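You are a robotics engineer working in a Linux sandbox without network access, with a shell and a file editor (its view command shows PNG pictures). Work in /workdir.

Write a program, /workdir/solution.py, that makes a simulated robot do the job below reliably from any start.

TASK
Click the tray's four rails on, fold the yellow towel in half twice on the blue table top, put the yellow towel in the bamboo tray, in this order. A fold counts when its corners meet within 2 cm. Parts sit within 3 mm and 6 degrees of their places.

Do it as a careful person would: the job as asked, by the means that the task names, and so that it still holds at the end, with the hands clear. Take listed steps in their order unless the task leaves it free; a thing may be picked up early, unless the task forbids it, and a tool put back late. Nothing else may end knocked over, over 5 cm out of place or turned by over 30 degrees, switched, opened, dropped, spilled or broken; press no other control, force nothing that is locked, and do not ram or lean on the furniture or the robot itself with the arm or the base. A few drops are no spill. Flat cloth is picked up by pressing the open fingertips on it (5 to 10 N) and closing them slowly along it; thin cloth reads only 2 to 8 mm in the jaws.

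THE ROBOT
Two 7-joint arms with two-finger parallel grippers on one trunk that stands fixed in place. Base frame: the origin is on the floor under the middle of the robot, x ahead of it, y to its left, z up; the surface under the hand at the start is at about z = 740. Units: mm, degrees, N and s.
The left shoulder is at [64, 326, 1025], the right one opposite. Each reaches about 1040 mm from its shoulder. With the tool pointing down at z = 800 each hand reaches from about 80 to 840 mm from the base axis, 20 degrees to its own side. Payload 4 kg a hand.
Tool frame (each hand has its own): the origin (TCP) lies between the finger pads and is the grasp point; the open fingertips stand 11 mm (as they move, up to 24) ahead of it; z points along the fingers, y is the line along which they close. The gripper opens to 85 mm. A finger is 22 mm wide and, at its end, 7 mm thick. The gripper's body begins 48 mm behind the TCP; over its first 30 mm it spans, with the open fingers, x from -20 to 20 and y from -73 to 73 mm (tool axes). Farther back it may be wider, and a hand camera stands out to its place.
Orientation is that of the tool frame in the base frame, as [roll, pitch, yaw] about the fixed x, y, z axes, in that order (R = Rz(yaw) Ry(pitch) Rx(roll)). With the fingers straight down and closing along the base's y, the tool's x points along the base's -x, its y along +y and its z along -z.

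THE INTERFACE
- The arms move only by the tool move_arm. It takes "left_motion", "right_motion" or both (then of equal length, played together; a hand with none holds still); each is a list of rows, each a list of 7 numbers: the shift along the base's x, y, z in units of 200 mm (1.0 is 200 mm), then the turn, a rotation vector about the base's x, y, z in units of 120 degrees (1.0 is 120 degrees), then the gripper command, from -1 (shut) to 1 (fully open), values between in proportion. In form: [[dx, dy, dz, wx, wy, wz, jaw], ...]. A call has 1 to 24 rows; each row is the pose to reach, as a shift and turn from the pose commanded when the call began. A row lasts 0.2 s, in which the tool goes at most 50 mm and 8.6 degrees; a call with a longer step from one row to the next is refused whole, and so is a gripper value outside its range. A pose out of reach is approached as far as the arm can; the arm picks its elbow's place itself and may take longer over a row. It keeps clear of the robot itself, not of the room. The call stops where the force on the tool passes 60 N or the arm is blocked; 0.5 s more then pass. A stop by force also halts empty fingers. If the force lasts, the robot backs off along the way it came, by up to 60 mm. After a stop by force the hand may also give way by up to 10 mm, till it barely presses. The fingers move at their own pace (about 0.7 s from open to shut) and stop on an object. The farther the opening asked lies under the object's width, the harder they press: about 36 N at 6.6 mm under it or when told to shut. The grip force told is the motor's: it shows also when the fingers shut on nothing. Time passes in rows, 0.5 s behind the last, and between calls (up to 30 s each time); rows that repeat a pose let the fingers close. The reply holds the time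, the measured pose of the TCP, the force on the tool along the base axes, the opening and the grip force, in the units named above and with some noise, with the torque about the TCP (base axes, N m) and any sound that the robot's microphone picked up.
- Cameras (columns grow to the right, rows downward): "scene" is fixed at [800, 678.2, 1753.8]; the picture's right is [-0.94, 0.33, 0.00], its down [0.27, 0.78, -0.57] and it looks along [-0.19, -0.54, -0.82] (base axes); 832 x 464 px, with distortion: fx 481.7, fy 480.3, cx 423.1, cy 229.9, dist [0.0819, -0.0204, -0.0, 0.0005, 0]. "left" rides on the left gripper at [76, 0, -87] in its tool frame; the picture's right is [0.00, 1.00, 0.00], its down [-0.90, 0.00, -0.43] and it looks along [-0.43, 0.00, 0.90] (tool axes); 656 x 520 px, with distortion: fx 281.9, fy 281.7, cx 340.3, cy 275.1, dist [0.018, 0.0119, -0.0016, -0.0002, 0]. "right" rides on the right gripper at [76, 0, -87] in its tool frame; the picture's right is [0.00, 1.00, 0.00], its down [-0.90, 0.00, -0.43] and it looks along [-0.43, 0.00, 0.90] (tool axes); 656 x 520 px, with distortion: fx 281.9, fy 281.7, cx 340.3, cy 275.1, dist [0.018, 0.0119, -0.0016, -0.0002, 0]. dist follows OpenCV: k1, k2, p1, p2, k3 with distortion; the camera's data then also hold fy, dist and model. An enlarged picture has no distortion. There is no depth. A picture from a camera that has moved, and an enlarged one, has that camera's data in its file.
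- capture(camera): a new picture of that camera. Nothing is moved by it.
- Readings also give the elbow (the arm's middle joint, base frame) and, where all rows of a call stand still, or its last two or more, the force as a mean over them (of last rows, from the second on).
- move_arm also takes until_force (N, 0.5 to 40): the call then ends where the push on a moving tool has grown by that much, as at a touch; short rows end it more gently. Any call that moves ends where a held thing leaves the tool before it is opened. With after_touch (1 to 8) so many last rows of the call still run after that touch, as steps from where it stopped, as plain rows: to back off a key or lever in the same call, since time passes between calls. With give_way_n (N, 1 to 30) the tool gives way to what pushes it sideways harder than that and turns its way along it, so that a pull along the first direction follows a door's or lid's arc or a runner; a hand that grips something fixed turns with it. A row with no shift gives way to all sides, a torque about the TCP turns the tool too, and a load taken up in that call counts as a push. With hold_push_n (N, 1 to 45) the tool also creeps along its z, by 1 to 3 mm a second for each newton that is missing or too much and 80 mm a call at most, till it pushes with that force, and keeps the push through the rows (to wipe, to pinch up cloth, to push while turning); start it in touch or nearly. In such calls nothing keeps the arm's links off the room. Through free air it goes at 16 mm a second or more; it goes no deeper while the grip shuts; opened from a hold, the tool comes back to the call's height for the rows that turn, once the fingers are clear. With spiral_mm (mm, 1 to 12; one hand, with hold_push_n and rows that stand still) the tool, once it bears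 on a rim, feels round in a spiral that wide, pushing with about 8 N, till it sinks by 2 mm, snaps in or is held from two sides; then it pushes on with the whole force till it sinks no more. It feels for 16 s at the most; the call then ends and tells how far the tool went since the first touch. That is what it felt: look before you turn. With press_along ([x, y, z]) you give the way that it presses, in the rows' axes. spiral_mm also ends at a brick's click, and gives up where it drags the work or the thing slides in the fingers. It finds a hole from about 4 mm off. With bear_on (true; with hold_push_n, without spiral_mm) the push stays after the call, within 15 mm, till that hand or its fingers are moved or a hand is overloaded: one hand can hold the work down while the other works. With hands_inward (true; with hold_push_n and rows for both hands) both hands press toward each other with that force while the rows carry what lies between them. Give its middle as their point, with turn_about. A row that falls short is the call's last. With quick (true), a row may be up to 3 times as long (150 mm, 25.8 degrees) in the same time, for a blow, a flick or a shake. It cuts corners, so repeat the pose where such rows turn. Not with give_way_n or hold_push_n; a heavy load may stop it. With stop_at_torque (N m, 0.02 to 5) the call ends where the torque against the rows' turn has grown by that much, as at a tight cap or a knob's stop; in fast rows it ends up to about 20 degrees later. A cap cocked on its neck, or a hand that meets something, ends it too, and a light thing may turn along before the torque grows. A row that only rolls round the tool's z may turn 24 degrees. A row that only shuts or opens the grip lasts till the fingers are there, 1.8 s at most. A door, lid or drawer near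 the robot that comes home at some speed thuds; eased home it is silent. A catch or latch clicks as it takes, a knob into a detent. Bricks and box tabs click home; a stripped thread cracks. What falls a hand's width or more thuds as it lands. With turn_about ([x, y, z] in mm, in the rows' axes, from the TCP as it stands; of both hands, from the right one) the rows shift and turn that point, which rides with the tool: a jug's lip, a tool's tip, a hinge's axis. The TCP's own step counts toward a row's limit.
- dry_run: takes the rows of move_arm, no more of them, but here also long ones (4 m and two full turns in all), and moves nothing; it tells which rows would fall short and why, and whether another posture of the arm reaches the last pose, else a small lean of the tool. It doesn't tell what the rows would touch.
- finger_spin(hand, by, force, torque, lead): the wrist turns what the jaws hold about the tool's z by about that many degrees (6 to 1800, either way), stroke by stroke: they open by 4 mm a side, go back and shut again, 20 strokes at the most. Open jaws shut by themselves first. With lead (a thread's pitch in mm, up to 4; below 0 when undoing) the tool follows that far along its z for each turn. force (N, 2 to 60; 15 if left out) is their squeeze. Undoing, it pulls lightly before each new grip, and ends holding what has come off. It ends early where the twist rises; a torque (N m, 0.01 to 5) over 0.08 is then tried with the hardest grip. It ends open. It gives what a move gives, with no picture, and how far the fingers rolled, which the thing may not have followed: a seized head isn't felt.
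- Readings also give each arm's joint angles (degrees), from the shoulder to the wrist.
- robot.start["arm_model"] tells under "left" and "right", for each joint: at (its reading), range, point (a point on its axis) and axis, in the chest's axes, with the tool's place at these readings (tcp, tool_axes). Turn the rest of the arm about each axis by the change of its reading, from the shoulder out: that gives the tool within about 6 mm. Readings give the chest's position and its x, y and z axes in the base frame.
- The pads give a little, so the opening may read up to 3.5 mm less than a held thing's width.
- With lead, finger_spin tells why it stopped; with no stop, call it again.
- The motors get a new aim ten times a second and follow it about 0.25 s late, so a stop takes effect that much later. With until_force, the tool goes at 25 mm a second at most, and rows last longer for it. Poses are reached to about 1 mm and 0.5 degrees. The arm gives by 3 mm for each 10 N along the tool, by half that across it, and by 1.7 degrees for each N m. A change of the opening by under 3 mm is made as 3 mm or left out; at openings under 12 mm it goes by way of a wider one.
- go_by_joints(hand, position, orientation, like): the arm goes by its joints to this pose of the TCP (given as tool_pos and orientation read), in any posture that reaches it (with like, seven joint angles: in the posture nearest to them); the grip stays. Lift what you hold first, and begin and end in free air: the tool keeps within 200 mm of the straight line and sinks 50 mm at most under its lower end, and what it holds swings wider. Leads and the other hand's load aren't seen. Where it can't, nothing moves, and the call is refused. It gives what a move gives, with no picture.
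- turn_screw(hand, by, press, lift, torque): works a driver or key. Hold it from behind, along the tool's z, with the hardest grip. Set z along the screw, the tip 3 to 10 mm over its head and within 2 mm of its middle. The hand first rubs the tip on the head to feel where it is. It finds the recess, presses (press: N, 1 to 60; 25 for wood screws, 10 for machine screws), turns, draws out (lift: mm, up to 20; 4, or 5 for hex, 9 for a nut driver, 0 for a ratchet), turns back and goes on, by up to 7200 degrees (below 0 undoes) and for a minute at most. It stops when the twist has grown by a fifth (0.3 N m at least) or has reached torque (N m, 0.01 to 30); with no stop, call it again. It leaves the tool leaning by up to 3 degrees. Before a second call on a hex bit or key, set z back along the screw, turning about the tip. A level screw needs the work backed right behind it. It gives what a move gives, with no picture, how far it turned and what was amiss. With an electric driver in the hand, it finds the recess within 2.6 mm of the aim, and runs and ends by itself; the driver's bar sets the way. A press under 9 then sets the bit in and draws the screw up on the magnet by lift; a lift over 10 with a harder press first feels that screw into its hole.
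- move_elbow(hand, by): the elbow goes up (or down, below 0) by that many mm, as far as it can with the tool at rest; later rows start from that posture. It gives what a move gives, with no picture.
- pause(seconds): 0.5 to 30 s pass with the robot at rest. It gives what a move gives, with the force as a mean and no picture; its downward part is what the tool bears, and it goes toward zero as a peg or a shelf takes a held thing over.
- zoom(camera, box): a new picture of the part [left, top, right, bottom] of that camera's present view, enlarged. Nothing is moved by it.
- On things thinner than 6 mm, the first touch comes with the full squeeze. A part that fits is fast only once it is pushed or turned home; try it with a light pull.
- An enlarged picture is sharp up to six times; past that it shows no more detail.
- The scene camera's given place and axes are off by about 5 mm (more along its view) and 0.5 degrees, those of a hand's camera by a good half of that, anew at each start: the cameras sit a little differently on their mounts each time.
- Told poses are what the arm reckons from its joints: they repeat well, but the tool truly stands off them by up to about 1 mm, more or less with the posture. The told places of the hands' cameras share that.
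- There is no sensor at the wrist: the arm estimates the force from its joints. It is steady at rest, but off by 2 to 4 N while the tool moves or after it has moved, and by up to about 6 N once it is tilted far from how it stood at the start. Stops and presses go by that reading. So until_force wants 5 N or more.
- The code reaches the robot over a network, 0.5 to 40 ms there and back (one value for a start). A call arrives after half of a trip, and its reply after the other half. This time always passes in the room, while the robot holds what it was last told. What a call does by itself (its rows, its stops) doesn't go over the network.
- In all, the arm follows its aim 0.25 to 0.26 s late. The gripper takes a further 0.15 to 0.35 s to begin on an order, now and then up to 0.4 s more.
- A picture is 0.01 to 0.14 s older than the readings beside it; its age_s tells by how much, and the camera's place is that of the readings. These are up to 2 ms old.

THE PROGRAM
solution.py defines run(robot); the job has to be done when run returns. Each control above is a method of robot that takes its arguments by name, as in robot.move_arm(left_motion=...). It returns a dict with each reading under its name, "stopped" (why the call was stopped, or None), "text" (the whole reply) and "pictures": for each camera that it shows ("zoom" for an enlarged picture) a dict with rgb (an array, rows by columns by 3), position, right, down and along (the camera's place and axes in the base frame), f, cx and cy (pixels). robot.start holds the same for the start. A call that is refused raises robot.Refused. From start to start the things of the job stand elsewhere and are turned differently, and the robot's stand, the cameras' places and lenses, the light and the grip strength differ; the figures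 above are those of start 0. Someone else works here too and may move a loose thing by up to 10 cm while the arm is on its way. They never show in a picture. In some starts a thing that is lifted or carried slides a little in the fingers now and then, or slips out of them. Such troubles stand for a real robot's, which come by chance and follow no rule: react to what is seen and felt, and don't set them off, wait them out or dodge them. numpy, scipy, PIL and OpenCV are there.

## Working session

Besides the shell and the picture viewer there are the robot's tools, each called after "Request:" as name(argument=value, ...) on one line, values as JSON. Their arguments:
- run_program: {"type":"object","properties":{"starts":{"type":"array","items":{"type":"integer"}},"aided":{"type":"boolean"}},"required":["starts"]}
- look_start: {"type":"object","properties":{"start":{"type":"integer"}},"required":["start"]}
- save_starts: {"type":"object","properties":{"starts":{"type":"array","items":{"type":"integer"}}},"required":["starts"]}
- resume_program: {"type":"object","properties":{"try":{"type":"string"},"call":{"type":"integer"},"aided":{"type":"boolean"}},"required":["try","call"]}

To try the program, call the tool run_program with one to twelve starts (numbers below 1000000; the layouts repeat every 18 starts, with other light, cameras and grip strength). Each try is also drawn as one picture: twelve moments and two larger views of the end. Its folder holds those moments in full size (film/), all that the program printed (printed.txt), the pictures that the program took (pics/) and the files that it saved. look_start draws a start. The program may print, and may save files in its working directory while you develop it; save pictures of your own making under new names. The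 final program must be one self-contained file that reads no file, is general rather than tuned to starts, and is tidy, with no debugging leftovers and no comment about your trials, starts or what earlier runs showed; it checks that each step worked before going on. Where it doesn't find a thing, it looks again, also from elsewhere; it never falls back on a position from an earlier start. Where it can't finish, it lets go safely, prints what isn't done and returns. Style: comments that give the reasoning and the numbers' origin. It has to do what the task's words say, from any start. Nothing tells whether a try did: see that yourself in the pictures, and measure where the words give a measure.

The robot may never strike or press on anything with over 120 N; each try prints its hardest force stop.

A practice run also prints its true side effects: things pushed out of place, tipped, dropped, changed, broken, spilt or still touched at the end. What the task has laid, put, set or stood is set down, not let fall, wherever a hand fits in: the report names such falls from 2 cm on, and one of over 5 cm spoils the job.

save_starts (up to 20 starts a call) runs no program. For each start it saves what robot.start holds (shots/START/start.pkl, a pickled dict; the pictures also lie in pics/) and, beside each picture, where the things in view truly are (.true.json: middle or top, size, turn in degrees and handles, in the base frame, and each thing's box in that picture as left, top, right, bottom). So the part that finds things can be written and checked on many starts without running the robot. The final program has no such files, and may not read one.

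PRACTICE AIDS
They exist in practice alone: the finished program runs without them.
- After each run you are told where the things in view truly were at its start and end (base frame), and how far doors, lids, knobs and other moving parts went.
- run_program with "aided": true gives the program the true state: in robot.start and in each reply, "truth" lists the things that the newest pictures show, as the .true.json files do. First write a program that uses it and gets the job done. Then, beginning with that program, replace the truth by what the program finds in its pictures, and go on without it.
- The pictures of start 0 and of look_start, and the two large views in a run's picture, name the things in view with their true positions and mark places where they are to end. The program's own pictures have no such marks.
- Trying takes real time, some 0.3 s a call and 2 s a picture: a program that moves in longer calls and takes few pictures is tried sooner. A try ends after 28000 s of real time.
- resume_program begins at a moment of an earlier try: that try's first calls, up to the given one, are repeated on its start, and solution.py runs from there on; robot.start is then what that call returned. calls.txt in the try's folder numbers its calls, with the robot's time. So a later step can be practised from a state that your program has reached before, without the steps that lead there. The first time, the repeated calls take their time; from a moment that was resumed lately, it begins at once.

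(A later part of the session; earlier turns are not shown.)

```bash
cd /workdir; cat dev/dbg.py dev/cx.py dev/x5.py dev/x9.py dev/var.py dev/m3.py dev/an4.py dev/an5.py dev/ed.py dev/s.sh
```

```text
# ---- development only
import time as _time, pickle as _pickle, json as _json, functools as _ft, traceback as _tb
_LOG = open('log.txt', 'w'); _B=[None]; _N=[0]; _TRUTH=[[]]
def log(*a):
    with np.printoptions(precision=1, suppress=True, linewidth=250, floatmode='maxprec'):
        t=_B[0].reply['time_s'] if _B[0] is not None and hasattr(_B[0],'reply') else 0
        print(f'[{_N[0]} {t:.0f}s]',*[_fmt(x) for x in a], file=_LOG, flush=True)
def _fmt(x):
    if isinstance(x,(float,np.floating)): return f'{x:.2f}' if abs(x)<10 else f'{x:.1f}'
    if isinstance(x,(tuple,list)): return '('+' '.join(str(_fmt(y)) for y in x)+')'
    if isinstance(x,np.ndarray) and x.size>24: return f'<{x.shape}>'
    if isinstance(x,(View,Bench)): return ''
    return x
print_=print
def print(*a,**k):
    if 'file' not in k: log('PRINT',*a)
    print_(*a,**k)
def truth(name,r=None):
    return [t for t in (_TRUTH[0] if r is None else r.get('truth', [])) if name in t['name'] and 'centre' in t]
class _Robot:
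    def __init__(s,r): s.r=r; s.start=r.start; s.Refused=r.Refused
    def __getattr__(s,n):
        f=getattr(s.r,n)
        def g(**k):
            _N[0]+=1; r=f(**k)
            if n in('capture','zoom'): _TRUTH[0]=r.get('truth',[])
            elif n!='dry_run':
                st=r.get('stopped')
                print_(_N[0],n,round(r['time_s']),*[np.round(r[h+k]).astype(int).tolist() for h in HANDS for k in('_tool_pos','_joint angles','_elbow')],file=_J,flush=True)
                if n=='go_by_joints' and _N[0]>2: log('  reset',k['hand'])
                if (st and 'as much as was asked' not in st) or r.get('heard'): log('  STOP' if st else '  heard',(st or '').replace('; the commanded pose is now the measured one','')[:200],r.get('heard'))
                if 'out of reach' in r['text']: log('  REACH',[l for l in r['text'].split('\n') if 'out of reach' in l or 'joint angles' in l],_B[0].q)
            return r
        return g
_init=Bench.__init__
def _i(self,robot): _B[0]=self; _init(self,_Robot(robot))
Bench.__init__=_i
def trace(*names,after=None):
    for n in names:
        def mk(n,f):
            def g(*a,**k):
                if after is None: log('>',n,*a[1:])
                r=f(*a,**k)
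                if after is not None: log('<',n,r,*after(r,*a))
                return r
            return g
        globals()[n]=mk(n,globals()[n])
def brief(A,h,tag=''):
    log('  ',tag,h,A.q[h],'w',A.width(h),'F',np.array(A.reply[h+'_ft_force']))
def joints(A): log('    joints',np.round(A.reply['left_joint angles']),np.round(A.reply['right_joint angles']))
def _near(name,p):
    T=truth(name)
    if not T: return None
    t=min(T,key=lambda t:dist(t['centre'][:2],p[:2])); return (np.array(t['centre']),t['yaw'],t['tilt'])
trace('move_rail','hand_over','seat_rail','drag_tray','set_down')
trace('measure_rail',after=lambda r,b,h,g:[h,'true',r and _near('rail',r.middle)])
trace('calibrate_on_tray',after=lambda r,b:[b.tray,b.mount['right'],'table',b.table])
trace('rail_in_hand',after=lambda r,v,q,l:['true',(lambda t:t and ((t[0][:2]-q[:2])@way(q[3]),(t[0][:2]-q[:2])@across(way(q[3])),q[2]-t[0][2],t[2]))(_near('rail',q)),'tray',_B[0].tray,_near('bamboo',q)])
trace('check_rails',after=lambda r,b:[b.filled])
_J=open('joints.txt','w')
def zoom(bench,point,mm=120):
    p=bench.robot.capture(camera='scene')['pictures']['scene']
    R=np.array([p['right'],p['down'],p['along']]); c=R@(np.array(point,float)-p['position'])
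    u,v=p['cx']+p['f']*c[0]/c[2],p['cy']+p['f']*c[1]/c[2]; r=mm*p['f']/c[2]
    return bench.robot.zoom(camera='scene',box=[int(u-r),int(v-r*.7),int(u+r),int(v+r*.7)])


def boot(robot,state=None,n='',hl=0,hr=0):
    A=Bench(robot)
    if state:
        d=_pickle.load(open(f'/workdir/runs/{state}/state{n}.pkl','rb')); q=d.pop('q'); vars(A).update(d)
        hl,hr=q['left'][3],q['right'][3]
    for h,hd in zip(HANDS,(hl,hr)):
        A.q[h][3]=hd+wrap(A.q[h][3]-hd); A.q[h][6]=A.width(h) if A.width(h)>14 else 0
    return A
def keep(A):
    for f in('state.pkl',f'state{_N[0]}.pkl'): _pickle.dump({k:v for k,v in vars(A).items() if k not in('robot','reply','overview')},open(f,'wb'))
def tc(tag=''):
    t=truth('towel')
    if not t: log(tag,'towel unseen'); return None
    t=t[0]; c=np.array(t['own_corners']); D=np.linalg.norm(c[:,None]-c,axis=2).round().astype(int)
    log(tag,str(c.astype(int).tolist()).replace(', ',','),[D[0,1],D[1,2],D[2,3],D[3,0],D[0,2],D[1,3]],t['lies_open'],int(t['top_z']))
    return c
def tw(A,tag='',cam='scene'):
    A.robot.capture(camera=cam); return tc(tag)
def W(A,tag): log('  ',tag,'w',A.width('left'),A.width('right'),'tips',tip_of(A.q['left']),tip_of(A.q['right']))
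def draw(C,size=330):
    v=C.view; L=grid(C.middle,180,(size*.8,size),742,1.4); im=np.clip(v.sample(L,np.exp(v.log)-12),0,255).astype(np.uint8).copy()
    px=lambda p:tuple(int(x) for x in ((L[0,0,:2]-p)/1.4)[::-1])
    for k in np.flatnonzero(C.pointed): cv2.putText(im,f'{C.pointed[k]:.1f}',px(C.outline[k]),0,.4,(255,255,255),1)
    for t in truth('towel'):
        for i,c in enumerate(t['own_corners']): cv2.circle(im,px(np.array(c[:2])),3,(255,0,0),1)
    if C.shape(0).faults.max()<30: cv2.polylines(im,[np.array([px(p) for p in C.shape(0).corners])],True,(0,255,255),1)
    cv2.putText(im,f'{C.area:.2f}',(4,34),0,.45,(255,255,255),1)
    cv2.imwrite(f'c{_N[0]:03d}.png',im[...,::-1])
_see=see_towel
def see_towel(A,*a):
    C=_see(A,*a); draw(C); keep(A); tc(f'see {C.area:.2f}'); return C
trace('unroll',after=lambda r,b,c,s,k:['side',k,s.faults,s.lengths])
_fmt0=_fmt
def _fmt(x): return '' if isinstance(x,Cloth) else _fmt0(x)
def TC(A):
    A.robot.capture(camera='scene'); t=truth('towel')
    return np.array(t[0]['own_corners']) if t else np.zeros((4,3))
def show(A,tag):
    c=TC(A); D=np.linalg.norm(c[:,None]-c,axis=2).round().astype(int); t=truth('towel')
    log(tag,str((c-[0,0,740]).round().astype(int).tolist()).replace(', ',','),[D[0,1],D[1,2],D[2,3],D[3,0],D[0,2],D[1,3]],'w',A.width('left'),A.width('right'),'tips',str([(tip_of(A.q[h])-[0,0,740]).round().astype(int).tolist() for h in HANDS]).replace(', ',','),'top',t and int(t[0]['top_z']-740)); return c
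def dbg_corners(A,C): log('   corners',list(C.values()))
def dbg_seen(A,g,s): log('   guess',g,'seen',s); show(A,'  under')
def dbg_mark(A,t,pics=1):
    if VERB[0] or t!='open': show(A,'  '+t)
    if PICS and pics:
        for h in HANDS: A.robot.capture(camera=h)
PICS=0
def dbg_trial(A,p,L): log('TRIAL',p,'crease',L); show(A,'  at C')
_carry=carry
def carry(b,st,step=18.):
    _carry(b,st,step)
    if VERB[0] and (len(st)>1 or VERB[0]>1): show(b,'  carried')
VERB=[1]
_pe=pinch_edge
def pinch_edge(b,*a):
    r=_pe(b,*a); show(b,'  pinched'); log('   corners',list(r.values())); return r
def park(A):
    if A.tray_home is None: A.tray_home=A.tray.copy()
    drag_tray(A,np.array([max(A.table[0]-TABLE_HALF[0]+130,450),-290,A.tray[2]+wrap(90-A.tray[2],180)]))
def st1(A,S):
    first_fold(A,S)
def st2(A):
    C=see_towel(A,360); S=C.shape(0); log('FOLD1',S.lengths,S.faults,S.skew)
    second_fold(A,S)
def st3(A):
    C=see_towel(A,300); S=C.shape(P['H']); log('FOLD2',S.lengths,S.faults,S.skew,S.corners)
    locate_tray(A); park(A); C=see_towel(A,300)
    VERB[0]=2; stow(A,C.shape(P['H'])); VERB[0]=1
    C=see_towel(A,300); S=C.shape(0); log('STOWED',S.lengths,S.faults,S.corners.mean(0),A.tray)
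def towel_stage(A):
    over=tray_box(A.tray)[:,1].max()+195
    if over>15:
        if A.tray_home is None: A.tray_home=A.tray.copy()
        drag_tray(A,A.tray-[0,over,0])
    while 1:
        C,S=spread(A); log('SPREAD',S.lengths,S.faults,S.skew)
        try: st1(A,S); st2(A); st3(A); return
        except Mishap as e:
            log('MISHAP',_tb.format_exc()[-430:].replace('\n',' '))
            if A.reply['time_s']>P.get('until',0): raise
            let_go(A)
def run(robot):
  global PICS; PICS=1
  try:
    A=boot(robot,'051_start71',182)
    towel_stage(A)
  except Exception: log('FAILED',_tb.format_exc())
COMMON=dict(until=750)
VARIANTS=[dict(),dict(sl=0.,sz=20.,slean=4.)]
def layout(robot):
    L=_pickle.load(open('/workdir/dev/layouts.pkl','rb')); t=[t for t in robot.start['truth'] if 'bamboo' in t['name'] and 'centre' in t]
    return min(L,key=lambda k:dist(L[k][1],t[0]['centre'][:2])+abs(wrap(L[k][2]-t[0]['yaw'],180))/3) if t else 0
def run(robot):
    global PICS; PICS=1
    A = Bench(robot)
    try:
        k=layout(robot); v=VARIANTS[k%len(VARIANTS)]; P.update(COMMON); P.update(v)
        survey(A)
        click_rails_on(A)
        log('RAILS DONE',k,v); keep(A)
        towel_stage(A)
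    except Exception as e:
        log('FAILED',_tb.format_exc()[-500:])
import re,sys,glob,json,numpy as np
np.set_printoptions(precision=0,suppress=True)
C=lambda l:np.array(json.loads(re.search(r'\[\[.*?\]\]',l).group(0)),float)
fr=lambda a:np.array([[np.cos(np.radians(a)),np.sin(np.radians(a))],[-np.sin(np.radians(a)),np.cos(np.radians(a))]])
S=lambda v:'(%3d %3d)'%tuple(np.round(v))
mx=lambda c:np.linalg.norm(c[:,None]-c,axis=2).max()
for d in sorted(glob.glob(f'/workdir/runs/{sys.argv[1]}_*')):
    L=open(d+'/log.txt').read().split('\n'); out=d.split('_')[-1]+' '; order=None; tr=[]
    for i,l in enumerate(L):
        if 'RAILS DONE' in l: out+=l.split('DONE')[1][:60]
        if 'SPREAD' in l: tr=[]; out+='\n  '+l[l.index(' '):][:80]
        if 'TRIAL (' in l: tr.append(l.split('TRIAL')[1].replace('crease','')); held=C(L[i+1])[:,2]
        if 'MISHAP' in l or 'PRINT' in l and 'RAILS DONE' in ''.join(L[:i]): out+='\n  ! '+l[-90:]
        if 'FAILED' in l: out+='\n  FAILED '+[x for x in L if x.strip()][-1][-90:]
        try:
            if 'FOLD1' in l:
                c=C(L[i-1]); o=np.argsort(c[:,1]); order=[*sorted(o[:2],key=lambda k:held[k]),*sorted(o[2:],key=lambda k:held[k])]; c=c[order]
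                out+='\n  F1'+''.join(tr)+'\n     P1 %s P2 %s'%(S((c[1]-c[0])[:2]),S((c[3]-c[2])[:2]))+l.split('FOLD1')[1]
            for tag,a in (('FOLD2',65),('STOWED',90)):
                if tag in l:
                    c=C(L[i-1])[order]; r=(c-c[2])[:,:2]@fr(a).T
                    out+='\n  %-6s MAX %2d  P2t %s P1t %s P1b %s '%(tag,round(mx(c)),S(r[3]),S(r[1]),S(r[0]))+l.split(tag)[1].split('[[')[0][:56]
        except Exception as e: out+='\n  ?'+tag
    print(out)
import re,sys,glob,json,numpy as np
C=lambda l:np.array(json.loads(re.search(r'\[\[.*?\]\]',l).group(0)),float)
fr=lambda a:np.array([[np.cos(np.radians(a)),np.sin(np.radians(a)),0],[-np.sin(np.radians(a)),np.cos(np.radians(a)),0],[0,0,1]])
S=lambda v:'(%3d %3d %3d)'%tuple(np.round(v))
A,B=sys.argv[2:4]
for d in sorted(glob.glob(f'/workdir/runs/{sys.argv[1]}_*')):
    if len(sys.argv)>4 and d.split('start')[-1] not in sys.argv[4:]: continue
    L=open(d+'/log.txt').read().split('\n'); order=None; on=False
    for i,l in enumerate(L):
        if 'TRIAL (' in l: held=C(L[i+1])[:,2]
        if 'FOLD1' in l:
            c=C(L[i-1]); o=np.argsort(c[:,1]); order=[*sorted(o[:2],key=lambda k:held[k]),*sorted(o[2:],key=lambda k:held[k])]
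        if A in l: on=True; print(d[-8:])
        if B in l: on=False
        if on and 'tips' in l and order:
            c=C(l)[order]; t=C(l.split('tips')[1]); a=np.degrees(np.arctan2(*(t[0]-t[1])[1::-1])) if np.linalg.norm(t[0]-t[1])<300 else 0
            r=(c-c[2])@fr(a).T
            print('  %-8s P2b-R %s P2t %s P1t %s P1b %s'%(l.split(']')[1].split('[')[0].strip(),S((c[2]-t[1])@fr(a).T),S(r[3]),S(r[1]),S(r[0])),'w',l.split(' w ')[1].split('tips')[0],'z',t[:,2],'top',l.split('top')[1])
def sub(f,a,b,c=1):
    f='/workdir/dev/'+f; s=open(f).read(); assert a in s,(f,a); open(f,'w').write(s.replace(a,b) if c==0 else s.replace(a,b,c))
def cut(f,a,b,new):
    f='/workdir/dev/'+f; s=open(f).read(); i=s.index(a); j=s.index(b,i) if b else len(s); open(f,'w').write(s[:i]+new+s[j:])
#!/bin/sh
# s.sh RUN FROM [starts]: the log of each start from the line that matches FROM
cd /workdir; R=$1; P=$2; shift; shift
for d in $(if [ $# = 0 ]; then ls -d runs/${R}_*; else for s in "$@"; do echo runs/${R}_start$s; done; fi); do echo "== $d"; sed -n "/$P/,\$p" $d/log.txt | grep -v "reset\|press_down\|< carry\|drag_tray\|^$" | cut -c1-170; done
```

```bash
cd /workdir; grep -n "^def \|^class " runs/057_start71/solution.py | sed -n '60,110p'; sed -n '/^def pinch(/,/^def scoop/p' runs/057_start71/solution.py | head -90; sed -n '/^def stow(/,/^# ----/p' runs/057_start71/solution.py | head -50
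```

```text
842:def hand_over(bench, rail):
864:def rail_in_hand(view, q, length):
876:def seat_rail(bench, length):
917:def empty_hands(bench):
928:def check_rails(bench):
935:def bring_tray_in_reach(bench):
945:def click_rails_on(bench):
976:def survey(bench):
989:class Shape(namedtuple("Shape", "corners faults")):
1013:def tray_box(tray):
1018:def fourfold(image):
1024:class Cloth:
1088:def tray_gap(bench, xy):
1094:def near_x(bench):
1099:def free_y(bench, width, wanted):
1105:def see_towel(bench, distance=420.0):
1125:def abreast(middle, heading, gap, z, lean=(0.0, 0.0), opening=0.0):
1131:def press_down(bench, cloth, poses):
1140:def carry(bench, stations, step=22.0):
1147:def swing_round(start, end, gap):
1153:def pinch(bench, cloth, middle, heading, gap, span, creep=(0.0, 0.0)):
1164:def unpinch(bench, span, creep=(0.0, 0.0)):
1171:def let_go(bench):
1184:def between(a, b):
1189:def slide(bench, cloth, tracks):
1211:def handle(bench, cloth, corner):
1220:def draw_out(bench, cloth, size, drawn):
1249:def unroll(bench, cloth, shape, k):
1257:def spread(bench):
1287:def fold(bench, cloth, shape, place, direction, inset, span=66.0):
1311:def stow(bench, cloth):
1334:def log(*a):
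1338:def _fmt(x):
1345:def print(*a,**k):
1348:def truth(name,r=None):
1350:class _Robot:
1366:def _i(self,robot): _B[0]=self; _init(self,_Robot(robot))
1368:def trace(*names,after=None):
1378:def brief(A,h,tag=''):
1380:def joints(A): log('    joints',np.round(A.reply['left_joint angles']),np.round(A.reply['right_joint angles']))
1381:def _near(name,p):
1391:def zoom(bench,point,mm=120):
1398:def boot(robot,state=None,n='',hl=0,hr=0):
1406:def keep(A):
1408:def tc(tag=''):
1414:def tw(A,tag='',cam='scene'):
1416:def W(A,tag): log('  ',tag,'w',A.width('left'),A.width('right'),'tips',tip_of(A.q['left']),tip_of(A.q['right']))
1417:def draw(C,size=330):
1427:def see_towel(A,*a):
1432:def _fmt(x): return '' if isinstance(x,Cloth) else _fmt0(x)
1433:def popq():
def pinch(bench, cloth, middle, heading, gap, span, creep=(0.0, 0.0)):
    """Press the open fingertips on the cloth and shut them along it. With creep, a level direction,
    the hands move so that the finger on that side stands still."""
    press_down(bench, cloth, abreast(middle, heading, gap, TABLE_Z + 12, opening=span))
    bench.move(**{h: [changed(bench.q[h], opening=w, shift=at(creep, 0) * (span - w) / 2)
                      for w in np.linspace(span - 4, 0, int(span / 5))] for h in HANDS}, rest=2, hold_push_n=7)
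    if min(bench.width(h) for h in HANDS) < 0.8:
        unpinch(bench, span, creep)
        raise Mishap("the fingers missed the cloth")


def unpinch(bench, span, creep=(0.0, 0.0)):
    """The pinch in reverse: the pressed fingertips draw the ridge flat as they open."""
    bench.move(**{h: bench.q[h] for h in HANDS}, rest=6, hold_push_n=5)
    bench.move(**{h: [changed(bench.q[h], opening=w, shift=at(creep, 0) * (bench.width(h) - w) / 2)
                      for w in np.linspace(8, span, int(span / 5))] for h in HANDS}, rest=2, hold_push_n=5)


def let_go(bench):
    low = [h for h in HANDS if bench.q[h][2] < CARRY_Z or bench.q[h][6] < 30]
    if low:
        bench.move(**{h: changed(bench.q[h], opening=max(bench.q[h][6], 50)) for h in low})
        for hand in low:
            bench.lift(hand, CARRY_Z + 40)


# ---------------------------------------------------------------- spreading the towel

CORNERS = np.array([(1, -1), (1, 1), (-1, 1), (-1, -1)])      # by the signs of x and y


def between(a, b):
    """Middle and heading for the hands at two points: the left one takes what lies left, or farther out."""
    return (a + b) / 2, 55 + wrap(angle(a - b) - 55, 180)


def slide(bench, cloth, tracks):
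    """Press shut fingertips on the cloth and slide them along one or two tracks of equal length.
    A pinch near a corner would curl it for good; a fingertip just slips once the cloth is taut."""
    if len(tracks) == 2:
        heading = between(tracks[0][0], tracks[1][0])[1]
        tracks = dict(zip(HANDS, sorted(tracks, key=lambda t: -t[0] @ way(heading))))
        # Side by side the hands need 150 mm; for less they lean apart.
        lean = max(0.0, 150 - dist(tracks["left"][0], tracks["right"][0])) / 4 * way(heading)
    else:
        heading, lean = 90.0, np.zeros(2)
        tracks = {min(HANDS, key=lambda h: dist(SHOULDER[h][:2], np.mean(tracks[0], axis=0))): tracks[0]}

    def fingertip(hand, xy, z):
        return reaching(hand, at(xy, z), heading - 90, -SIDE[hand] * lean, 0)

    press_down(bench, cloth, {h: fingertip(h, t[0], TABLE_Z + 8) for h, t in tracks.items()})
    bench.move(**{h: [fingertip(h, xy, tip_of(bench.q[h])[2]) for xy in t[1:]] for h, t in tracks.items()},
               step=12, hold_push_n=7, press_along=DOWN)
    bench.move(**{h: fingertip(h, tip_of(bench.q[h]), CARRY_Z) for h in tracks})
    bench.move(**{h: changed(bench.q[h], opening=85) for h in tracks})


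def handle(bench, cloth, corner):
    """Where to press on the cloth to draw out that corner (signs of x and y), and how surely it is one."""
    out = (cloth.outline - cloth.middle) * corner
    merit = out.sum(1) / 280 + cloth.pointed
    merit[(out.min(1) < 0) | (tray_gap(bench, cloth.outline) < 40) | (bench.inside(cloth.outline) < 10)] = -1
    k = merit.argmax()
    return cloth.outline[k] + 16 * unit(cloth.inner(k) - cloth.outline[k]), max(cloth.pointed[k], 0.3) * (merit[k] > 0)


def draw_out(bench, cloth, size, drawn):
    """Slide the two corners that gain most by it to where the flat towel has them. drawn counts, for each
    corner, how much it has been drawn lately: one that did not follow must not be tried for ever."""
    half = size / 2
    centre = np.array([near_x(bench) + half[0], free_y(bench, size[1], 80)])
    starts, sure = map(np.array, zip(*(handle(bench, cloth, corner) for corner in CORNERS)))
    goals = centre + CORNERS * (half - 12)
    best = (0.0, None, None)
    for picks in ([0, 1], [1, 2], [2, 3], [3, 0], [0, 2], [1, 3], [0], [1], [2], [3]):
        if sure[picks].min() == 0 or (len(picks) == 2 and dist(*starts[picks]) < 70):
            continue
        # Cloth can't be pushed. So the hands part first, and then go on only along the line between them.
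        shift = np.zeros(2)
        for k in picks:
            shift = np.where((starts[k] - goals[k] - shift) * CORNERS[k] > 0, starts[k] - goals[k], shift)
        ends = goals[picks] + shift * (CORNERS[picks].sum(0) != 0)
        gain = sure[picks] ** 2 / (1 + drawn[picks]) @ np.minimum(np.linalg.norm(ends - starts[picks], axis=1) + 5, 120)
        # A pull along a diagonal shears the weave.
        gain *= 0.6 if picks in ([0, 2], [1, 3]) else 1
        if gain > best[0]:
            best = (gain, picks, [[starts[k], goals[k] + shift, end] for k, end in zip(picks, ends)])
    if best[1] is None:
        raise Mishap("no corner of the towel can be reached")
def stow(bench, cloth):
    """Carry the twice folded towel into the tray, which stands crosswise within reach of both hands."""
    shape = cloth.shape(-20)
    span, gap, lap = 85.0, shape.size[1] - 52, 26.0
    free = shape.size[0] - span - lap
    heading = angle(np.subtract(*shape.side(2)))
    ahead = way(heading - 90)
    held = shape.side_middle(2) + ahead * (lap + span)
    pinch(bench, cloth, held - ahead * span / 2, heading, gap, span, ahead)
    turn = 90 + wrap(bench.tray[2] - 90, 180)
    inward = way(turn - 90)
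    goal = bench.tray[:2] + inward * (shape.size[0] / 2 - free)
    carry(bench, [abreast(held + 0.6 * free * ahead, heading, gap, TABLE_Z + free + 10)]
          + swing_round((held + free * ahead, heading, 900), (goal + inward * free, turn, 900), gap), 15)
    carry(bench, [abreast(goal + inward * s, turn, gap, FLOOR_Z + z) for s, z in ((free, free + 15), (-8, lap + 8), (5, 10), (0, 9))], 15)
    unpinch(bench, span, inward)
    bench.towel = bench.tray[:2]
    let_go(bench)


# ---- development only
```

```bash
cd /workdir; python3 dev/an4.py 067; python3 dev/an5.py 067 FOLD2 STOWED 84 87 89
```

```text
start84  12 {}
   346s] SPREAD [448.1 311.1 451.3 317.3] [3.9 6.4 6.4 6.3] 13.6
  F1 (0.90 0.00)  (-10.0 -9.00) (0.83 0.77)  (6.00 6.00) (0.87 0.77)  (-8.00 -8.00)
     P1 ( -2   4) P2 (-10 -20) [325.3 215.  315.  210.8] [ 4.4  4.4 15.9  4.2] 3.39
  FOLD2  MAX 66  P2t ( 24  62) P1t ( -8  22) P1b ( -1  11)  [161.6 247.7 179.5 228.3] [ 4.7  6.9 17.1 17.1] 13.9 
  STOWED MAX 49  P2t ( -4  34) P1t (-34  -5) P1b (-19  -9)  [239.6 155.2 234.2 137.6] [16.2 22.1 12.6  9. ] [ 439.9
start85  13 {'sl': 0.0, 'sz': 20.0, 'slean': 4.0}
  FAILED <run_path>.Stuck: the towel would not lie flat
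      C,S=spread(A); log('SPREAD',S.lengths,S.faults,S.skew)
start86  14 {}
  !  again, because stopped in row 2 (right hand): the arm was blocked (hand on the other arm)
   512s] SPREAD [452.2 313.3 455.6 313.2] [4.1 3.4 3.8 4.1] 6.97
  F1 (0.90 0.00)  (11.0 -5.00) (0.92 -12.3)  (-6.00 0.00) (0.90 -7.69)  (-3.00 -1.00)
     P1 ( -3  16) P2 ( 11   3) [323.5 229.7 322.1 225.6] [ 5.4 12.2 12.2  5.4] 5.89
  FOLD2  MAX 24  P2t (  3  17) P1t (-12  19) P1b ( -7   9)  [158.  236.2 179.4 239.6] [12.8 23.9 23.9 12.8] 13.2 
  !      raise Mishap("the towel has been moved") <run_path>.Mishap: the towel has been moved 
  FAILED <run_path>.Stuck: the towel would not lie flat
      C,S=spread(A); log('SPREAD',S.lengths,S.faults,S.skew)
start87  15 {'sl': 0.0, 'sz': 20.0, 'slean': 4.0}
   656s] SPREAD [441.4 313.9 447.3 316.5] [5.1 3.6 7.5 6.7] 8.78
  F1 (0.90 0.00)  (17.0 -1.00) (0.96 -13.8)  (-10.0 -6.00) (0.90 -10.8)  (4.00 2.00)
     P1 ( -3   6) P2 ( 15   6) [321.7 232.4 325.1 223.3] [5.9 8.2 8.2 5.9] 11.7
  FOLD2  MAX 21  P2t (  5  20) P1t ( -8  14) P1b ( -4   6)  [146.  237.9 181.8 238.5] [4.  9.6 9.6 8.7] 4.94 
  STOWED MAX 31  P2t (  5  24) P1t ( -9  -4) P1b ( -9   1)  [216.1 123.4 219.6 107.3] [18.  14.2 10.6  8.2] [ 444. 
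start88  16 {}
  FAILED <run_path>.Stuck: the towel would not lie flat
      C,S=spread(A); log('SPREAD',S.lengths,S.faults,S.skew)
start89  17 {'sl': 0.0, 'sz': 20.0, 'slean': 4.0}
  ! ol passed its limit at 69 N (the readings are from after the stop) (hand on the other arm)
   521s] SPREAD [450.2 310.3 456.4 317.6] [5.6 5.6 5.1 4.9] 0.93
  F1 (0.90 0.00)  (3.00 3.00)
     P1 ( -1   6) P2 (  9  -2) [324.5 228.  317.2 228.5] [4.3 3.8 3.8 4.3] 0.22
  FOLD2  MAX 12  P2t (  7  10) P1t ( 12   0) P1b (  1   5)  [150.2 241.1 171.8 226.2] [12.7 12.7 12.   5.1] 8.27 
  STOWED MAX 26  P2t ( 12   5) P1t ( -4  -4) P1b (-13  12)  [234.9 156.7 230.3 120.8] [22.9 22.9  5.6 14.2] [ 438.8
start90  0 {}
   431s] SPREAD [456.5 307.8 444.7 317.5] [5.4 5.4 8.6 5.3] 1.02
  F1 (0.90 0.00)  (3.00 7.00) (0.94 3.08)  (3.00 -2.00)
     P1 ( 18   6) P2 (  2   3) [326.9 222.1 320.5 214.5] [2.9 4.7 2.8 3.2] 3.30
  FOLD2  MAX 23  P2t (-10  13) P1t (-17  17) P1b (-11   8)  [154.  242.9 178.1 234.6] [ 3.5 21.9 21.9 11.5] 4.44 
  !      raise Mishap("the towel has been moved") <run_path>.Mishap: the towel has been moved 
  FAILED <run_path>.Stuck: the towel would not lie flat
      C,S=spread(A); log('SPREAD',S.lengths,S.faults,S.skew)
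start91  1 {'sl': 0.0, 'sz': 20.0, 'slean': 4.0}
  ! [221 303s] PRINT Trying again, because a pose was out of reach
   410s] SPREAD [452.6 314.8 447.2 313.8] [4.5 3.7 3.5 4.5] 6.19
  F1 (0.90 0.00)  (2.00 -10.0) (0.87 -9.23)  (-2.00 3.00)
     P1 ( 14   5) P2 ( 18   5) [323.4 228.9 322.  216.1] [ 5.3 10.7 10.7  4.6] 6.08
  FOLD2  MAX 13  P2t (  1  13) P1t ( -8   7) P1b (  0   0)  [157.2 233.7 174.3 231.1] [3.  3.3 9.8 9.8] 7.79 
  STOWED MAX 16  P2t (  3   7) P1t ( -5  15) P1b ( -3   1)  [227.2 157.9 233.6 105.7] [20.5 20.5 12.3  9.4] [ 446.2
start92 
  FAILED <run_path>.Stuck: not all rails went on
start93  3 {'sl': 0.0, 'sz': 20.0, 'slean': 4.0}
  ! again, because stopped in row 13 (left hand): the arm was blocked (arm near the other arm)
   495s] SPREAD [437.4 313.3 450.  309.3] [2.7 2.9 4.1 4.1] 10.3
  F1 (0.90 0.00)  (3.00 -5.00) (0.89 -6.15)  (-3.00 3.00)
     P1 ( -4   0) P2 (  6  -1) [323.  226.2 315.7 228.1] [6.4 3.  3.8 6.4] 4.81
  FOLD2  MAX 18  P2t ( -1  18) P1t ( -4   7) P1b ( -1   4)  [155.1 235.6 174.2 230.4] [2.6 3.7 7.1 7.1] 6.86 
  STOWED MAX 39  P2t ( 10  14) P1t ( -3 -23) P1b (  7  -7)  [213.  151.  229.6 163.1] [23.5 11.4 11.4  7.5] [ 438.4
start94  4 {}
   438s] SPREAD [452.  313.1 451.8 309.7] [4.5 4.5 3.  3.8] 1.34
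  F1 (0.90 0.00)  (6.00 4.00) (0.94 -1.54)  (-1.00 1.00)
     P1 ( 12   4) P2 ( 26  -6) [319.8 228.5 319.2 216.6] [ 4.6 10.  10.   4.2] 4.34
  FOLD2  MAX 24  P2t ( 14  20) P1t (  2   6) P1b (  5   1)  [159.5 234.5 167.  227.7] [4.6 4.6 4.7 4.7] 5.71 
  STOWED MAX 35  P2t ( 22  27) P1t ( -1   0) P1b ( -1   9)  [222.7 143.5 227.9 143.2] [10.9  3.7  4.  10.8] [ 439.3
start95  5 {'sl': 0.0, 'sz': 20.0, 'slean': 4.0}
   433s] SPREAD [437.8 312.5 458.3 318.2] [3.7 7.7 7.7 4.8] 15.0
  F1 (0.90 0.00)  (5.00 1.00) (0.92 -3.08)  (0.00 4.00) (0.94 0.00)  (0.00 3.00)
     P1 ( -1   3) P2 ( 10   2) [325.7 228.5 319.7 227.7] [4.3 5.3 5.3 4.3] 6.35
  FOLD2  MAX 16  P2t ( 10  12) P1t (  1  10) P1b (  2   3)  [159.2 237.  176.1 231. ] [3.7 8.9 8.9 4. ] 0.86 
  STOWED MAX 20  P2t (  9   8) P1t (  2 -10) P1b ( 11 -10)  [226.  142.9 250.  144.6] [ 4.2 22.8 22.8 11.3] [ 428.7
_start84
  pinched  P2b-R (  8 -126  -2) P2t ( 15  65   0) P1t (-16  24   0) P1b ( -2  11   2) w 10.4 9.20  z [3. 3.] top  31
  carried  P2b-R ( 19  -6 -158) P2t (-24  20  36) P1t (-36  -1  50) P1b (-18  -1  34) w 3.60 6.50  z [197. 197.] top  223
  carried  P2b-R ( 17   4 -158) P2t (-22  12  33) P1t (-32 -13  50) P1b (-17 -10  33) w 3.60 6.50  z [200. 200.] top  227
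  carried  P2b-R ( 19   1 -126) P2t (-23  18   3) P1t (-35  -7  18) P1b (-19 -15   4) w 3.60 6.50  z [135. 135.] top  162
  carried  P2b-R ( 19 -27 -81) P2t ( -7  33   0) P1t (-33  -8   0) P1b (-16 -11   2) w 3.60 6.50  z [91. 90.] top  117
  carried  P2b-R ( 20 -65 -36) P2t ( -6  34   0) P1t (-32  -5   4) P1b (-17 -10   5) w 3.60 6.50  z [45. 45.] top  74
  carried  P2b-R ( 21 -83 -13) P2t ( -7  34   0) P1t (-34  -6   3) P1b (-18  -9   5) w 3.60 6.50  z [23. 22.] top  55
  open     P2b-R ( 22 -101 -14) P2t ( -7  34   0) P1t (-34  -8   3) P1b (-18 -10   5) w 40.5 40.5  z [22. 23.] top  46
  off      P2b-R ( 21 -101 -95) P2t ( -7  34   0) P1t (-34  -8   3) P1b (-18 -10   5) w 40.5 40.5  z [104. 104.] top  46
_start87
  pinched  P2b-R (-18 -127  -3) P2t (  2  21   0) P1t (-11  15   3) P1b ( -6   6   4) w 10.9 4.00  z [3. 4.] top  28
  carried  P2b-R (-23  10 -144) P2t (  6  -4  15) P1t ( -9  -6  33) P1b (-10  -4  17) w 9.60 4.00  z [197. 196.] top  217
  carried  P2b-R (-24   7 -143) P2t (  5  -3  15) P1t ( -8  -6  33) P1b (-11  -3  17) w 9.60 4.00  z [200. 200.] top  221
  carried  P2b-R (-24   8 -126) P2t (  3  12   3) P1t (-10  -5  15) P1b (-12 -11   3) w 9.60 4.00  z [137. 135.] top  157
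  carried  P2b-R (-27 -28 -82) P2t (  3  26   0) P1t (-12  -3   0) P1b ( -9  -1   2) w 9.60 4.00  z [90. 91.] top  110
  carried  P2b-R (-27 -66 -36) P2t (  4  25   0) P1t (-11  -3   0) P1b ( -9   1   3) w 9.60 4.00  z [46. 45.] top  66
  carried  P2b-R (-28 -80 -18) P2t (  4  24   0) P1t ( -9  -2   0) P1b ( -9   1   3) w 9.60 4.00  z [28. 27.] top  50
  open     P2b-R (-28 -98 -16) P2t (  4  25   0) P1t ( -9  -4   0) P1b ( -9   1   3) w 40.3 39.9  z [25. 25.] top  42
  off      P2b-R (-27 -98 -96) P2t (  4  24   0) P1t ( -9  -4   0) P1b ( -9   1   3) w 40.3 40.3  z [105. 105.] top  42
_start89
  pinched  P2b-R (-23 -117  -1) P2t (  4  10  -2) P1t (  9   5   3) P1b ( -1   7   2) w 3.20 5.60  z [3. 4.] top  32
  carried  P2b-R (-16  10 -132) P2t ( 14   0  -6) P1t ( -1 -11  22) P1b (-13  -4  23) w 3.20 5.20  z [197. 196.] top  224
  carried  P2b-R (-19   1 -133) P2t ( 15   2  -6) P1t (  1  -6  23) P1b (-13  -3  25) w 3.20 5.20  z [199. 199.] top  227
  carried  P2b-R (-19   0 -127) P2t ( 13   8   0) P1t ( -1  -8  17) P1b (-14  -4  20) w 3.20 5.20  z [135. 136.] top  165
  carried  P2b-R (-19 -24 -81) P2t ( 12   6  -1) P1t ( -2  -2   3) P1b (-13  11   1) w 3.20 5.20  z [91. 91.] top  119
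  carried  P2b-R (-20 -63 -35) P2t ( 12   5  -1) P1t ( -2  -3   4) P1b (-13  10   1) w 3.20 5.20  z [44. 45.] top  73
  carried  P2b-R (-24 -70 -18) P2t ( 11   5  -1) P1t ( -4  -3   3) P1b (-13  11   1) w 3.20 5.20  z [29. 28.] top  56
  open     P2b-R (-26 -85 -15) P2t ( 12   5  -1) P1t ( -4  -4   3) P1b (-13  12   1) w 40.0 39.6  z [25. 25.] top  51
  off      P2b-R (-27 -86 -96) P2t ( 12   5  -1) P1t ( -4  -4   3) P1b (-13  12   1) w 40.0 39.6  z [106. 106.] top  44
```

```bash
cd /workdir; head -40 runs/067_start92/log.txt | cut -c1-220; sed -n '60,100p' runs/067_start92/joints.txt | cut -c1-200; ls runs/067_start92/pics | head -80 | tr '\n' ' '; cat /tmp/t.py
```

```text
[20 32s] < calibrate_on_tray None [ 658.1 -402.2   59.5] [-1.4 -0.8  2.2 -0.4  0.3  0.1] table [ 668. -124.]
[24 36s] > drag_tray [ 625.8 -397.7   59.5]
[44 60s] < measure_rail None right true None
[50 64s] < measure_rail None right true None
[56 70s] < measure_rail ([446.6 -66.6 747.5] 264.5 140.0 90.0 0.00) left true ([451. -65. 747.] -96.0 90)
[56 70s] > hand_over ([446.6 -66.6 747.5] 264.5 140.0 90.0 0.00)
[66 88s] > seat_rail 140.0
[68 91s] < rail_in_hand -13.6 true (-12.6 0.14 16.0 1) tray [ 627.  -395.9   60.2] ([ 626. -397.  758.] -30.0 0)
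[71 96s]   heard  snap
[85 111s] < measure_rail None right true None
[91 115s] < measure_rail ([716.  106.1 747.5] 207.9 140.0 90.0 0.00) left true ([720.  97. 747.] -152.0 90)
[91 115s] > hand_over ([716.  106.1 747.5] 207.9 140.0 90.0 0.00)
[97 123s]   STOP stopped in row 3 (left hand): the held thing left the tool thud
[97 124s] PRINT Trying again, because stopped in row 3 (left hand): the held thing left the tool
[109 135s] < measure_rail None right true None
[115 140s] < measure_rail ([709.5  89.9 747.5] 201.0 140.0 90.0 0.00) left true ([712.  81. 747.] -160.0 90)
[115 140s] > hand_over ([709.5  89.9 747.5] 201.0 140.0 90.0 0.00)
[126 159s] > seat_rail 140.0
[129 165s] < rail_in_hand -9.80 true (-9.41 -0.68 18.4 0) tray [ 627.1 -396.    60. ] ([ 626. -397.  758.] -30.0 0)
[132 170s]   heard  snap
[146 187s] < measure_rail None right true None
[152 191s] < measure_rail ([520.1 315.  747.5] 1.80 210.0 90.0 0.00) left true ([519. 318. 747.] 91.0 90)
[152 191s] > hand_over ([520.1 315.  747.5] 1.80 210.0 90.0 0.00)
[162 207s] > seat_rail 210.0
[166 213s] < rail_in_hand -11.1 true (-12.2 -0.58 17.6 0) tray [ 627.4 -396.3   60. ] ([ 627. -397.  758.] -30.0 0)
[169 219s]   heard  snap
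[174 226s]   reset left
[184 238s] < measure_rail None right true None
[193 247s] < measure_rail None right true None
[205 260s] < measure_rail None right true None
[208 262s] PRINT Trying again, because no loose rail was found
[218 270s] < measure_rail None right true None
[227 277s] < measure_rail None right true None
[239 290s] < measure_rail None right true None
[242 292s] PRINT Trying again, because no loose rail was found
[252 301s] < measure_rail None right true None
[261 309s] < measure_rail None right true None
[273 321s] < measure_rail None right true None
[276 324s] PRINT Trying again, because no loose rail was found
[286 332s] < measure_rail None right true None
114 move_arm 140 [676, 77, 969] [21, 57, -4, 28, 4, 95, -44] [392, 207, 1252] [400, -400, 1020] [2, 7, 16, 104, -2, 69, 15] [113, -333, 1442]
116 move_arm 141 [734, 103, 858] [18, 67, -4, 28, 4, 83, -40] [430, 218, 1192] [400, -400, 1020] [2, 7, 16, 104, -2, 69, 14] [113, -333, 1442]
117 move_arm 143 [736, 99, 794] [18, 70, -4, 31, 4, 76, -41] [439, 213, 1166] [400, -400, 1020] [2, 7, 16, 104, -2, 69, 14] [113, -333, 1442]
118 move_arm 145 [737, 101, 766] [18, 72, -4, 33, 4, 73, -41] [443, 213, 1155] [400, -400, 1020] [2, 7, 16, 104, -2, 69, 14] [113, -333, 1442]
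119 move_arm 146 [737, 101, 766] [18, 72, -4, 33, 4, 73, -41] [443, 213, 1155] [400, -400, 1020] [2, 7, 16, 104, -2, 69, 14] [113, -333, 1442]
120 move_arm 147 [736, 102, 865] [18, 65, -4, 31, 3, 80, -41] [424, 219, 1205] [400, -400, 1020] [2, 7, 16, 104, -2, 69, 14] [114, -333, 1442]
121 move_arm 150 [627, 10, 880] [2, 54, -38, 68, 12, 54, 50] [398, 325, 1276] [480, -283, 986] [-2, 20, 11, 98, -28, 70, 24] [209, -340, 1418]
122 move_arm 154 [518, -81, 893] [-13, 65, -71, 94, 39, 30, 126] [427, 424, 1208] [560, -166, 952] [-5, 37, 3, 90, -50, 70, 33] [311, -356, 1361]
123 move_arm 155 [518, -81, 893] [-13, 65, -71, 94, 39, 30, 126] [427, 424, 1208] [560, -103, 888] [0, 43, -1, 94, -56, 59, 36] [345, -334, 1334]
124 move_arm 156 [518, -80, 893] [-13, 64, -70, 94, 39, 29, 126] [426, 424, 1211] [560, -103, 888] [0, 43, -1, 94, -56, 58, 36] [345, -334, 1334]
125 move_arm 158 [518, -81, 893] [-13, 65, -71, 94, 39, 30, 126] [428, 426, 1206] [560, -103, 888] [0, 43, -1, 94, -56, 58, 36] [345, -334, 1334]
126 move_arm 159 [518, -17, 957] [-24, 62, -80, 95, 34, 39, 130] [392, 487, 1230] [560, -103, 888] [0, 43, -1, 94, -56, 58, 36] [345, -334, 1334]
127 move_arm 162 [457, 200, 990] [-40, 29, -61, 100, 5, 58, 68] [207, 464, 1396] [582, -247, 947] [6, 35, 16, 82, -32, 71, 4] [302, -310, 1369]
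128 move_arm 165 [400, 400, 1019] [-41, 10, -34, 103, 6, 69, 5] [107, 380, 1440] [602, -380, 999] [10, 36, 29, 69, -17, 80, -12] [304, -293, 1366]
130 move_arm 167 [400, 399, 1020] [-41, 10, -34, 103, 6, 69, 5] [107, 379, 1440] [564, -525, 826] [-6, 46, 26, 85, -23, 55, 9] [360, -369, 1318]
131 move_arm 170 [400, 399, 1020] [-41, 10, -34, 103, 6, 69, 5] [107, 379, 1440] [564, -525, 799] [-7, 48, 25, 85, -24, 52, 10] [371, -375, 1305]
132 move_arm 173 [399, 400, 1020] [-41, 10, -34, 103, 6, 69, 5] [107, 379, 1440] [565, -526, 793] [-7, 48, 24, 86, -24, 50, 10] [373, -377, 1302]
133 move_arm 175 [400, 400, 1020] [-41, 10, -34, 103, 6, 69, 5] [107, 379, 1440] [565, -526, 793] [-7, 48, 24, 86, -24, 50, 10] [372, -376, 1303]
134 move_arm 176 [400, 400, 1020] [-41, 10, -34, 103, 6, 69, 5] [107, 379, 1440] [564, -524, 850] [-7, 43, 26, 84, -21, 58, 8] [349, -369, 1328]
135 move_arm 176 [400, 400, 1020] [-41, 10, -34, 103, 6, 69, 5] [107, 379, 1440] [564, -525, 850] [-7, 44, 26, 83, -21, 58, 8] [349, -369, 1328]
136 move_arm 177 [400, 400, 1020] [-41, 10, -34, 103, 6, 69, 5] [107, 379, 1440] [564, -524, 904] [-6, 40, 27, 79, -19, 66, 6] [329, -365, 1347]
138 move_arm 180 [559, 128, 1178] [10, 34, -35, 39, 21, 106, -32] [292, 298, 1374] [573, -363, 1179] [6, 29, 23, 44, -12, 106, 10] [268, -314, 1390]
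142 move_arm 184 [401, 399, 1020] [-44, 10, -38, 103, 7, 69, 4] [107, 384, 1439] [415, -218, 971] [22, 13, 6, 106, -2, 61, 38] [153, -298, 1434]
145 move_arm 187 [400, 401, 1020] [-44, 10, -38, 103, 7, 69, 4] [106, 384, 1440] [560, -325, 970] [7, 29, 11, 82, -6, 69, 58] [267, -309, 1391]
148 move_arm 190 [488, 134, 971] [0, 31, -39, 87, 20, 69, -44] [272, 336, 1388] [400, -400, 1020] [8, 7, 24, 104, -3, 69, 16] [114, -328, 1442]
151 move_arm 191 [482, 314, 971] [-26, 25, -40, 96, 17, 66, -20] [212, 411, 1409] [400, -400, 1020] [9, 7, 24, 104, -3, 69, 16] [116, -327, 1442]
153 move_arm 194 [492, 313, 855] [-21, 35, -34, 104, 26, 49, -28] [281, 420, 1371] [400, -400, 1020] [9, 7, 23, 104, -3, 69, 16] [116, -327, 1442]
154 move_arm 194 [490, 314, 796] [-18, 41, -29, 108, 30, 40, -31] [317, 419, 1346] [400, -400, 1020] [9, 7, 24, 104, -3, 69, 16] [116, -327, 1442]
155 move_arm 196 [489, 314, 766] [-16, 44, -26, 109, 32, 35, -33] [336, 415, 1331] [400, -400, 1020] [9, 7, 23, 104, -3, 69, 16] [116, -327, 1442]
156 move_arm 198 [489, 314, 766] [-16, 44, -27, 109, 32, 35, -32] [336, 415, 1331] [400, -400, 1020] [9, 7, 23, 104, -3, 69, 16] [116, -327, 1442]
157 move_arm 200 [490, 314, 864] [-22, 34, -35, 104, 25, 50, -26] [275, 422, 1375] [400, -400, 1020] [9, 7, 24, 104, -3, 69, 16] [116, -327, 1442]
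158 move_arm 202 [518, -82, 894] [-8, 55, -55, 94, 4, 25, -26] [399, 385, 1268] [561, -166, 952] [-1, 37, 9, 90, -53, 72, 35] [313, -338, 1361]
159 move_arm 204 [518, -81, 894] [-8, 55, -55, 94, 4, 25, -26] [399, 385, 1268] [559, -102, 888] [4, 42, 5, 94, -59, 61, 38] [343, -314, 1336]
160 move_arm 205 [517, -81, 893] [-8, 56, -55, 94, 4, 25, -26] [400, 384, 1267] [559, -102, 889] [4, 42, 5, 94, -59, 61, 38] [343, -314, 1336]
161 move_arm 206 [518, -81, 893] [-8, 56, -55, 93, 4, 25, -26] [400, 385, 1267] [559, -103, 888] [4, 42, 5, 94, -59, 61, 38] [343, -314, 1336]
162 move_arm 207 [517, -17, 958] [-19, 50, -62, 95, 3, 35, -26] [357, 442, 1301] [559, -103, 888] [4, 42, 5, 94, -59, 61, 38] [343, -314, 1336]
163 move_arm 210 [400, 401, 1020] [-62, 16, -63, 102, 15, 71, -5] [103, 431, 1431] [602, -380, 1000] [12, 36, 34, 69, -20, 81, -10] [307, -282, 1362]
165 move_arm 213 [401, 399, 1020] [-62, 16, -63, 102, 15, 71, -5] [105, 432, 1431] [578, -482, 970] [-8, 35, 15, 73, -8, 74, 83] [298, -370, 1369]
167 move_arm 216 [401, 399, 1020] [-62, 16, -63, 102, 15, 71, -5] [105, 432, 1431] [724, -440, 826] [-6, 62, 12, 44, -11, 75, 74] [430, -371, 1221]
168 move_arm 219 [401, 399, 1020] [-62, 16, -63, 102, 15, 71, -5] [105, 432, 1431] [725, -440, 798] [-6, 64, 12, 46, -11, 71, 74] [435, -372, 1211]
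169 move_arm 221 [400, 400, 1020] [-62, 16, -63, 102, 15, 71, -5] [105, 432, 1431] [725, -439, 793] [-6, 64, 11, 46, -11, 70, 74] [436, -373, 1208]
000_left.json 000_left.png 000_right.json 000_right.png 000_scene.json 000_scene.png 006_left.json 006_left.png 007_right.json 007_right.png 010_right.json 010_right.png 013_right.json 013_right.png 017_right.json 017_right.png 020_right.json 020_right.png 024_right.json 024_right.png 027_left.json 027_left.png 028_right.json 028_right.png 041_right.json 041_right.png 044_left.json 044_left.png 045_right.json 045_right.png 049_right.json 049_right.png 052_right.json 052_right.png 055_right.json 055_right.png 059_right.json 059_right.png 062_left.json 062_left.png 066_left.json 066_left.png 081_right.json 081_right.png 093_left.json 093_left.png 094_right.json 094_right.png 098_right.json 098_right.png 1001_right.json 1001_right.png 1004_left.json 1004_left.png 1008_right.json 1008_right.png 1011_right.json 1011_right.png 1014_right.json 1014_right.png 1017_left.json 1017_left.png 1018_right.json 1018_right.png 101_right.json 101_right.png 1021_right.json 1021_right.png 1024_right.json 1024_right.png 1027_left.json 1027_left.png 1030_right.json 1030_right.png 1033_right.json 1033_right.png 1036_right.json 1036_right.png 1039_left.json 1039_left.png import json,cv2,numpy as np
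src=''.join(open(f'/workdir/dev/{f}.py').read() for f in 'lib tray rails railwork towel towelwork foldwork'.split()); exec(src)
def load(f,mount=np.zeros(6),op=85,tint=None):
    j=json.load(open(f+'.json')); j['rgb']=cv2.imread(f+'.png')[...,::-1]; return View(j,mount,op,tint)
class B: pass
b=B(); b.table=np.array([668.,-124]); b.tray=np.array([627.4,-396.3,60.]); b.filled={0,2,3}
np.set_printoptions(precision=2,suppress=True)
out=[]
for n in ('206_left','207_right','216_left'):
    v=load('/workdir/runs/067_start92/pics/'+n); print(n,v.tint,v.place)
    L=grid((629,225),-26,(90,12),759,3.)
    print(v.sample(L,v.red).mean(0),v.sample(L,v.yellow).mean(0))
    for f in find_rails(v,b,v.place[:2]-[60,0],450,3): print(f, rail_score(v,rail_evidence(v,b),f[0]))
    out.append(((rail_evidence(v,b)+1)*127).astype(np.uint8))
cv2.imwrite('/workdir/pics/m.png',np.hstack(out))
print('---')
for filled in ({0,2,3},{0,1,2}):
  b.filled=filled
  for n in ('206_left','216_left'):
    v=load('/workdir/runs/067_start92/pics/'+n)
    ev=rail_evidence(v,b); print(search_rail(v,ev,v.place[:2]-[60,0],450))
    for dz in (0,-8,8):
        v.correct(np.array([0,0,dz,0,0,0.])); print(dz,find_rails(v,b,v.place[:2]-[60,0],450,1))
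```

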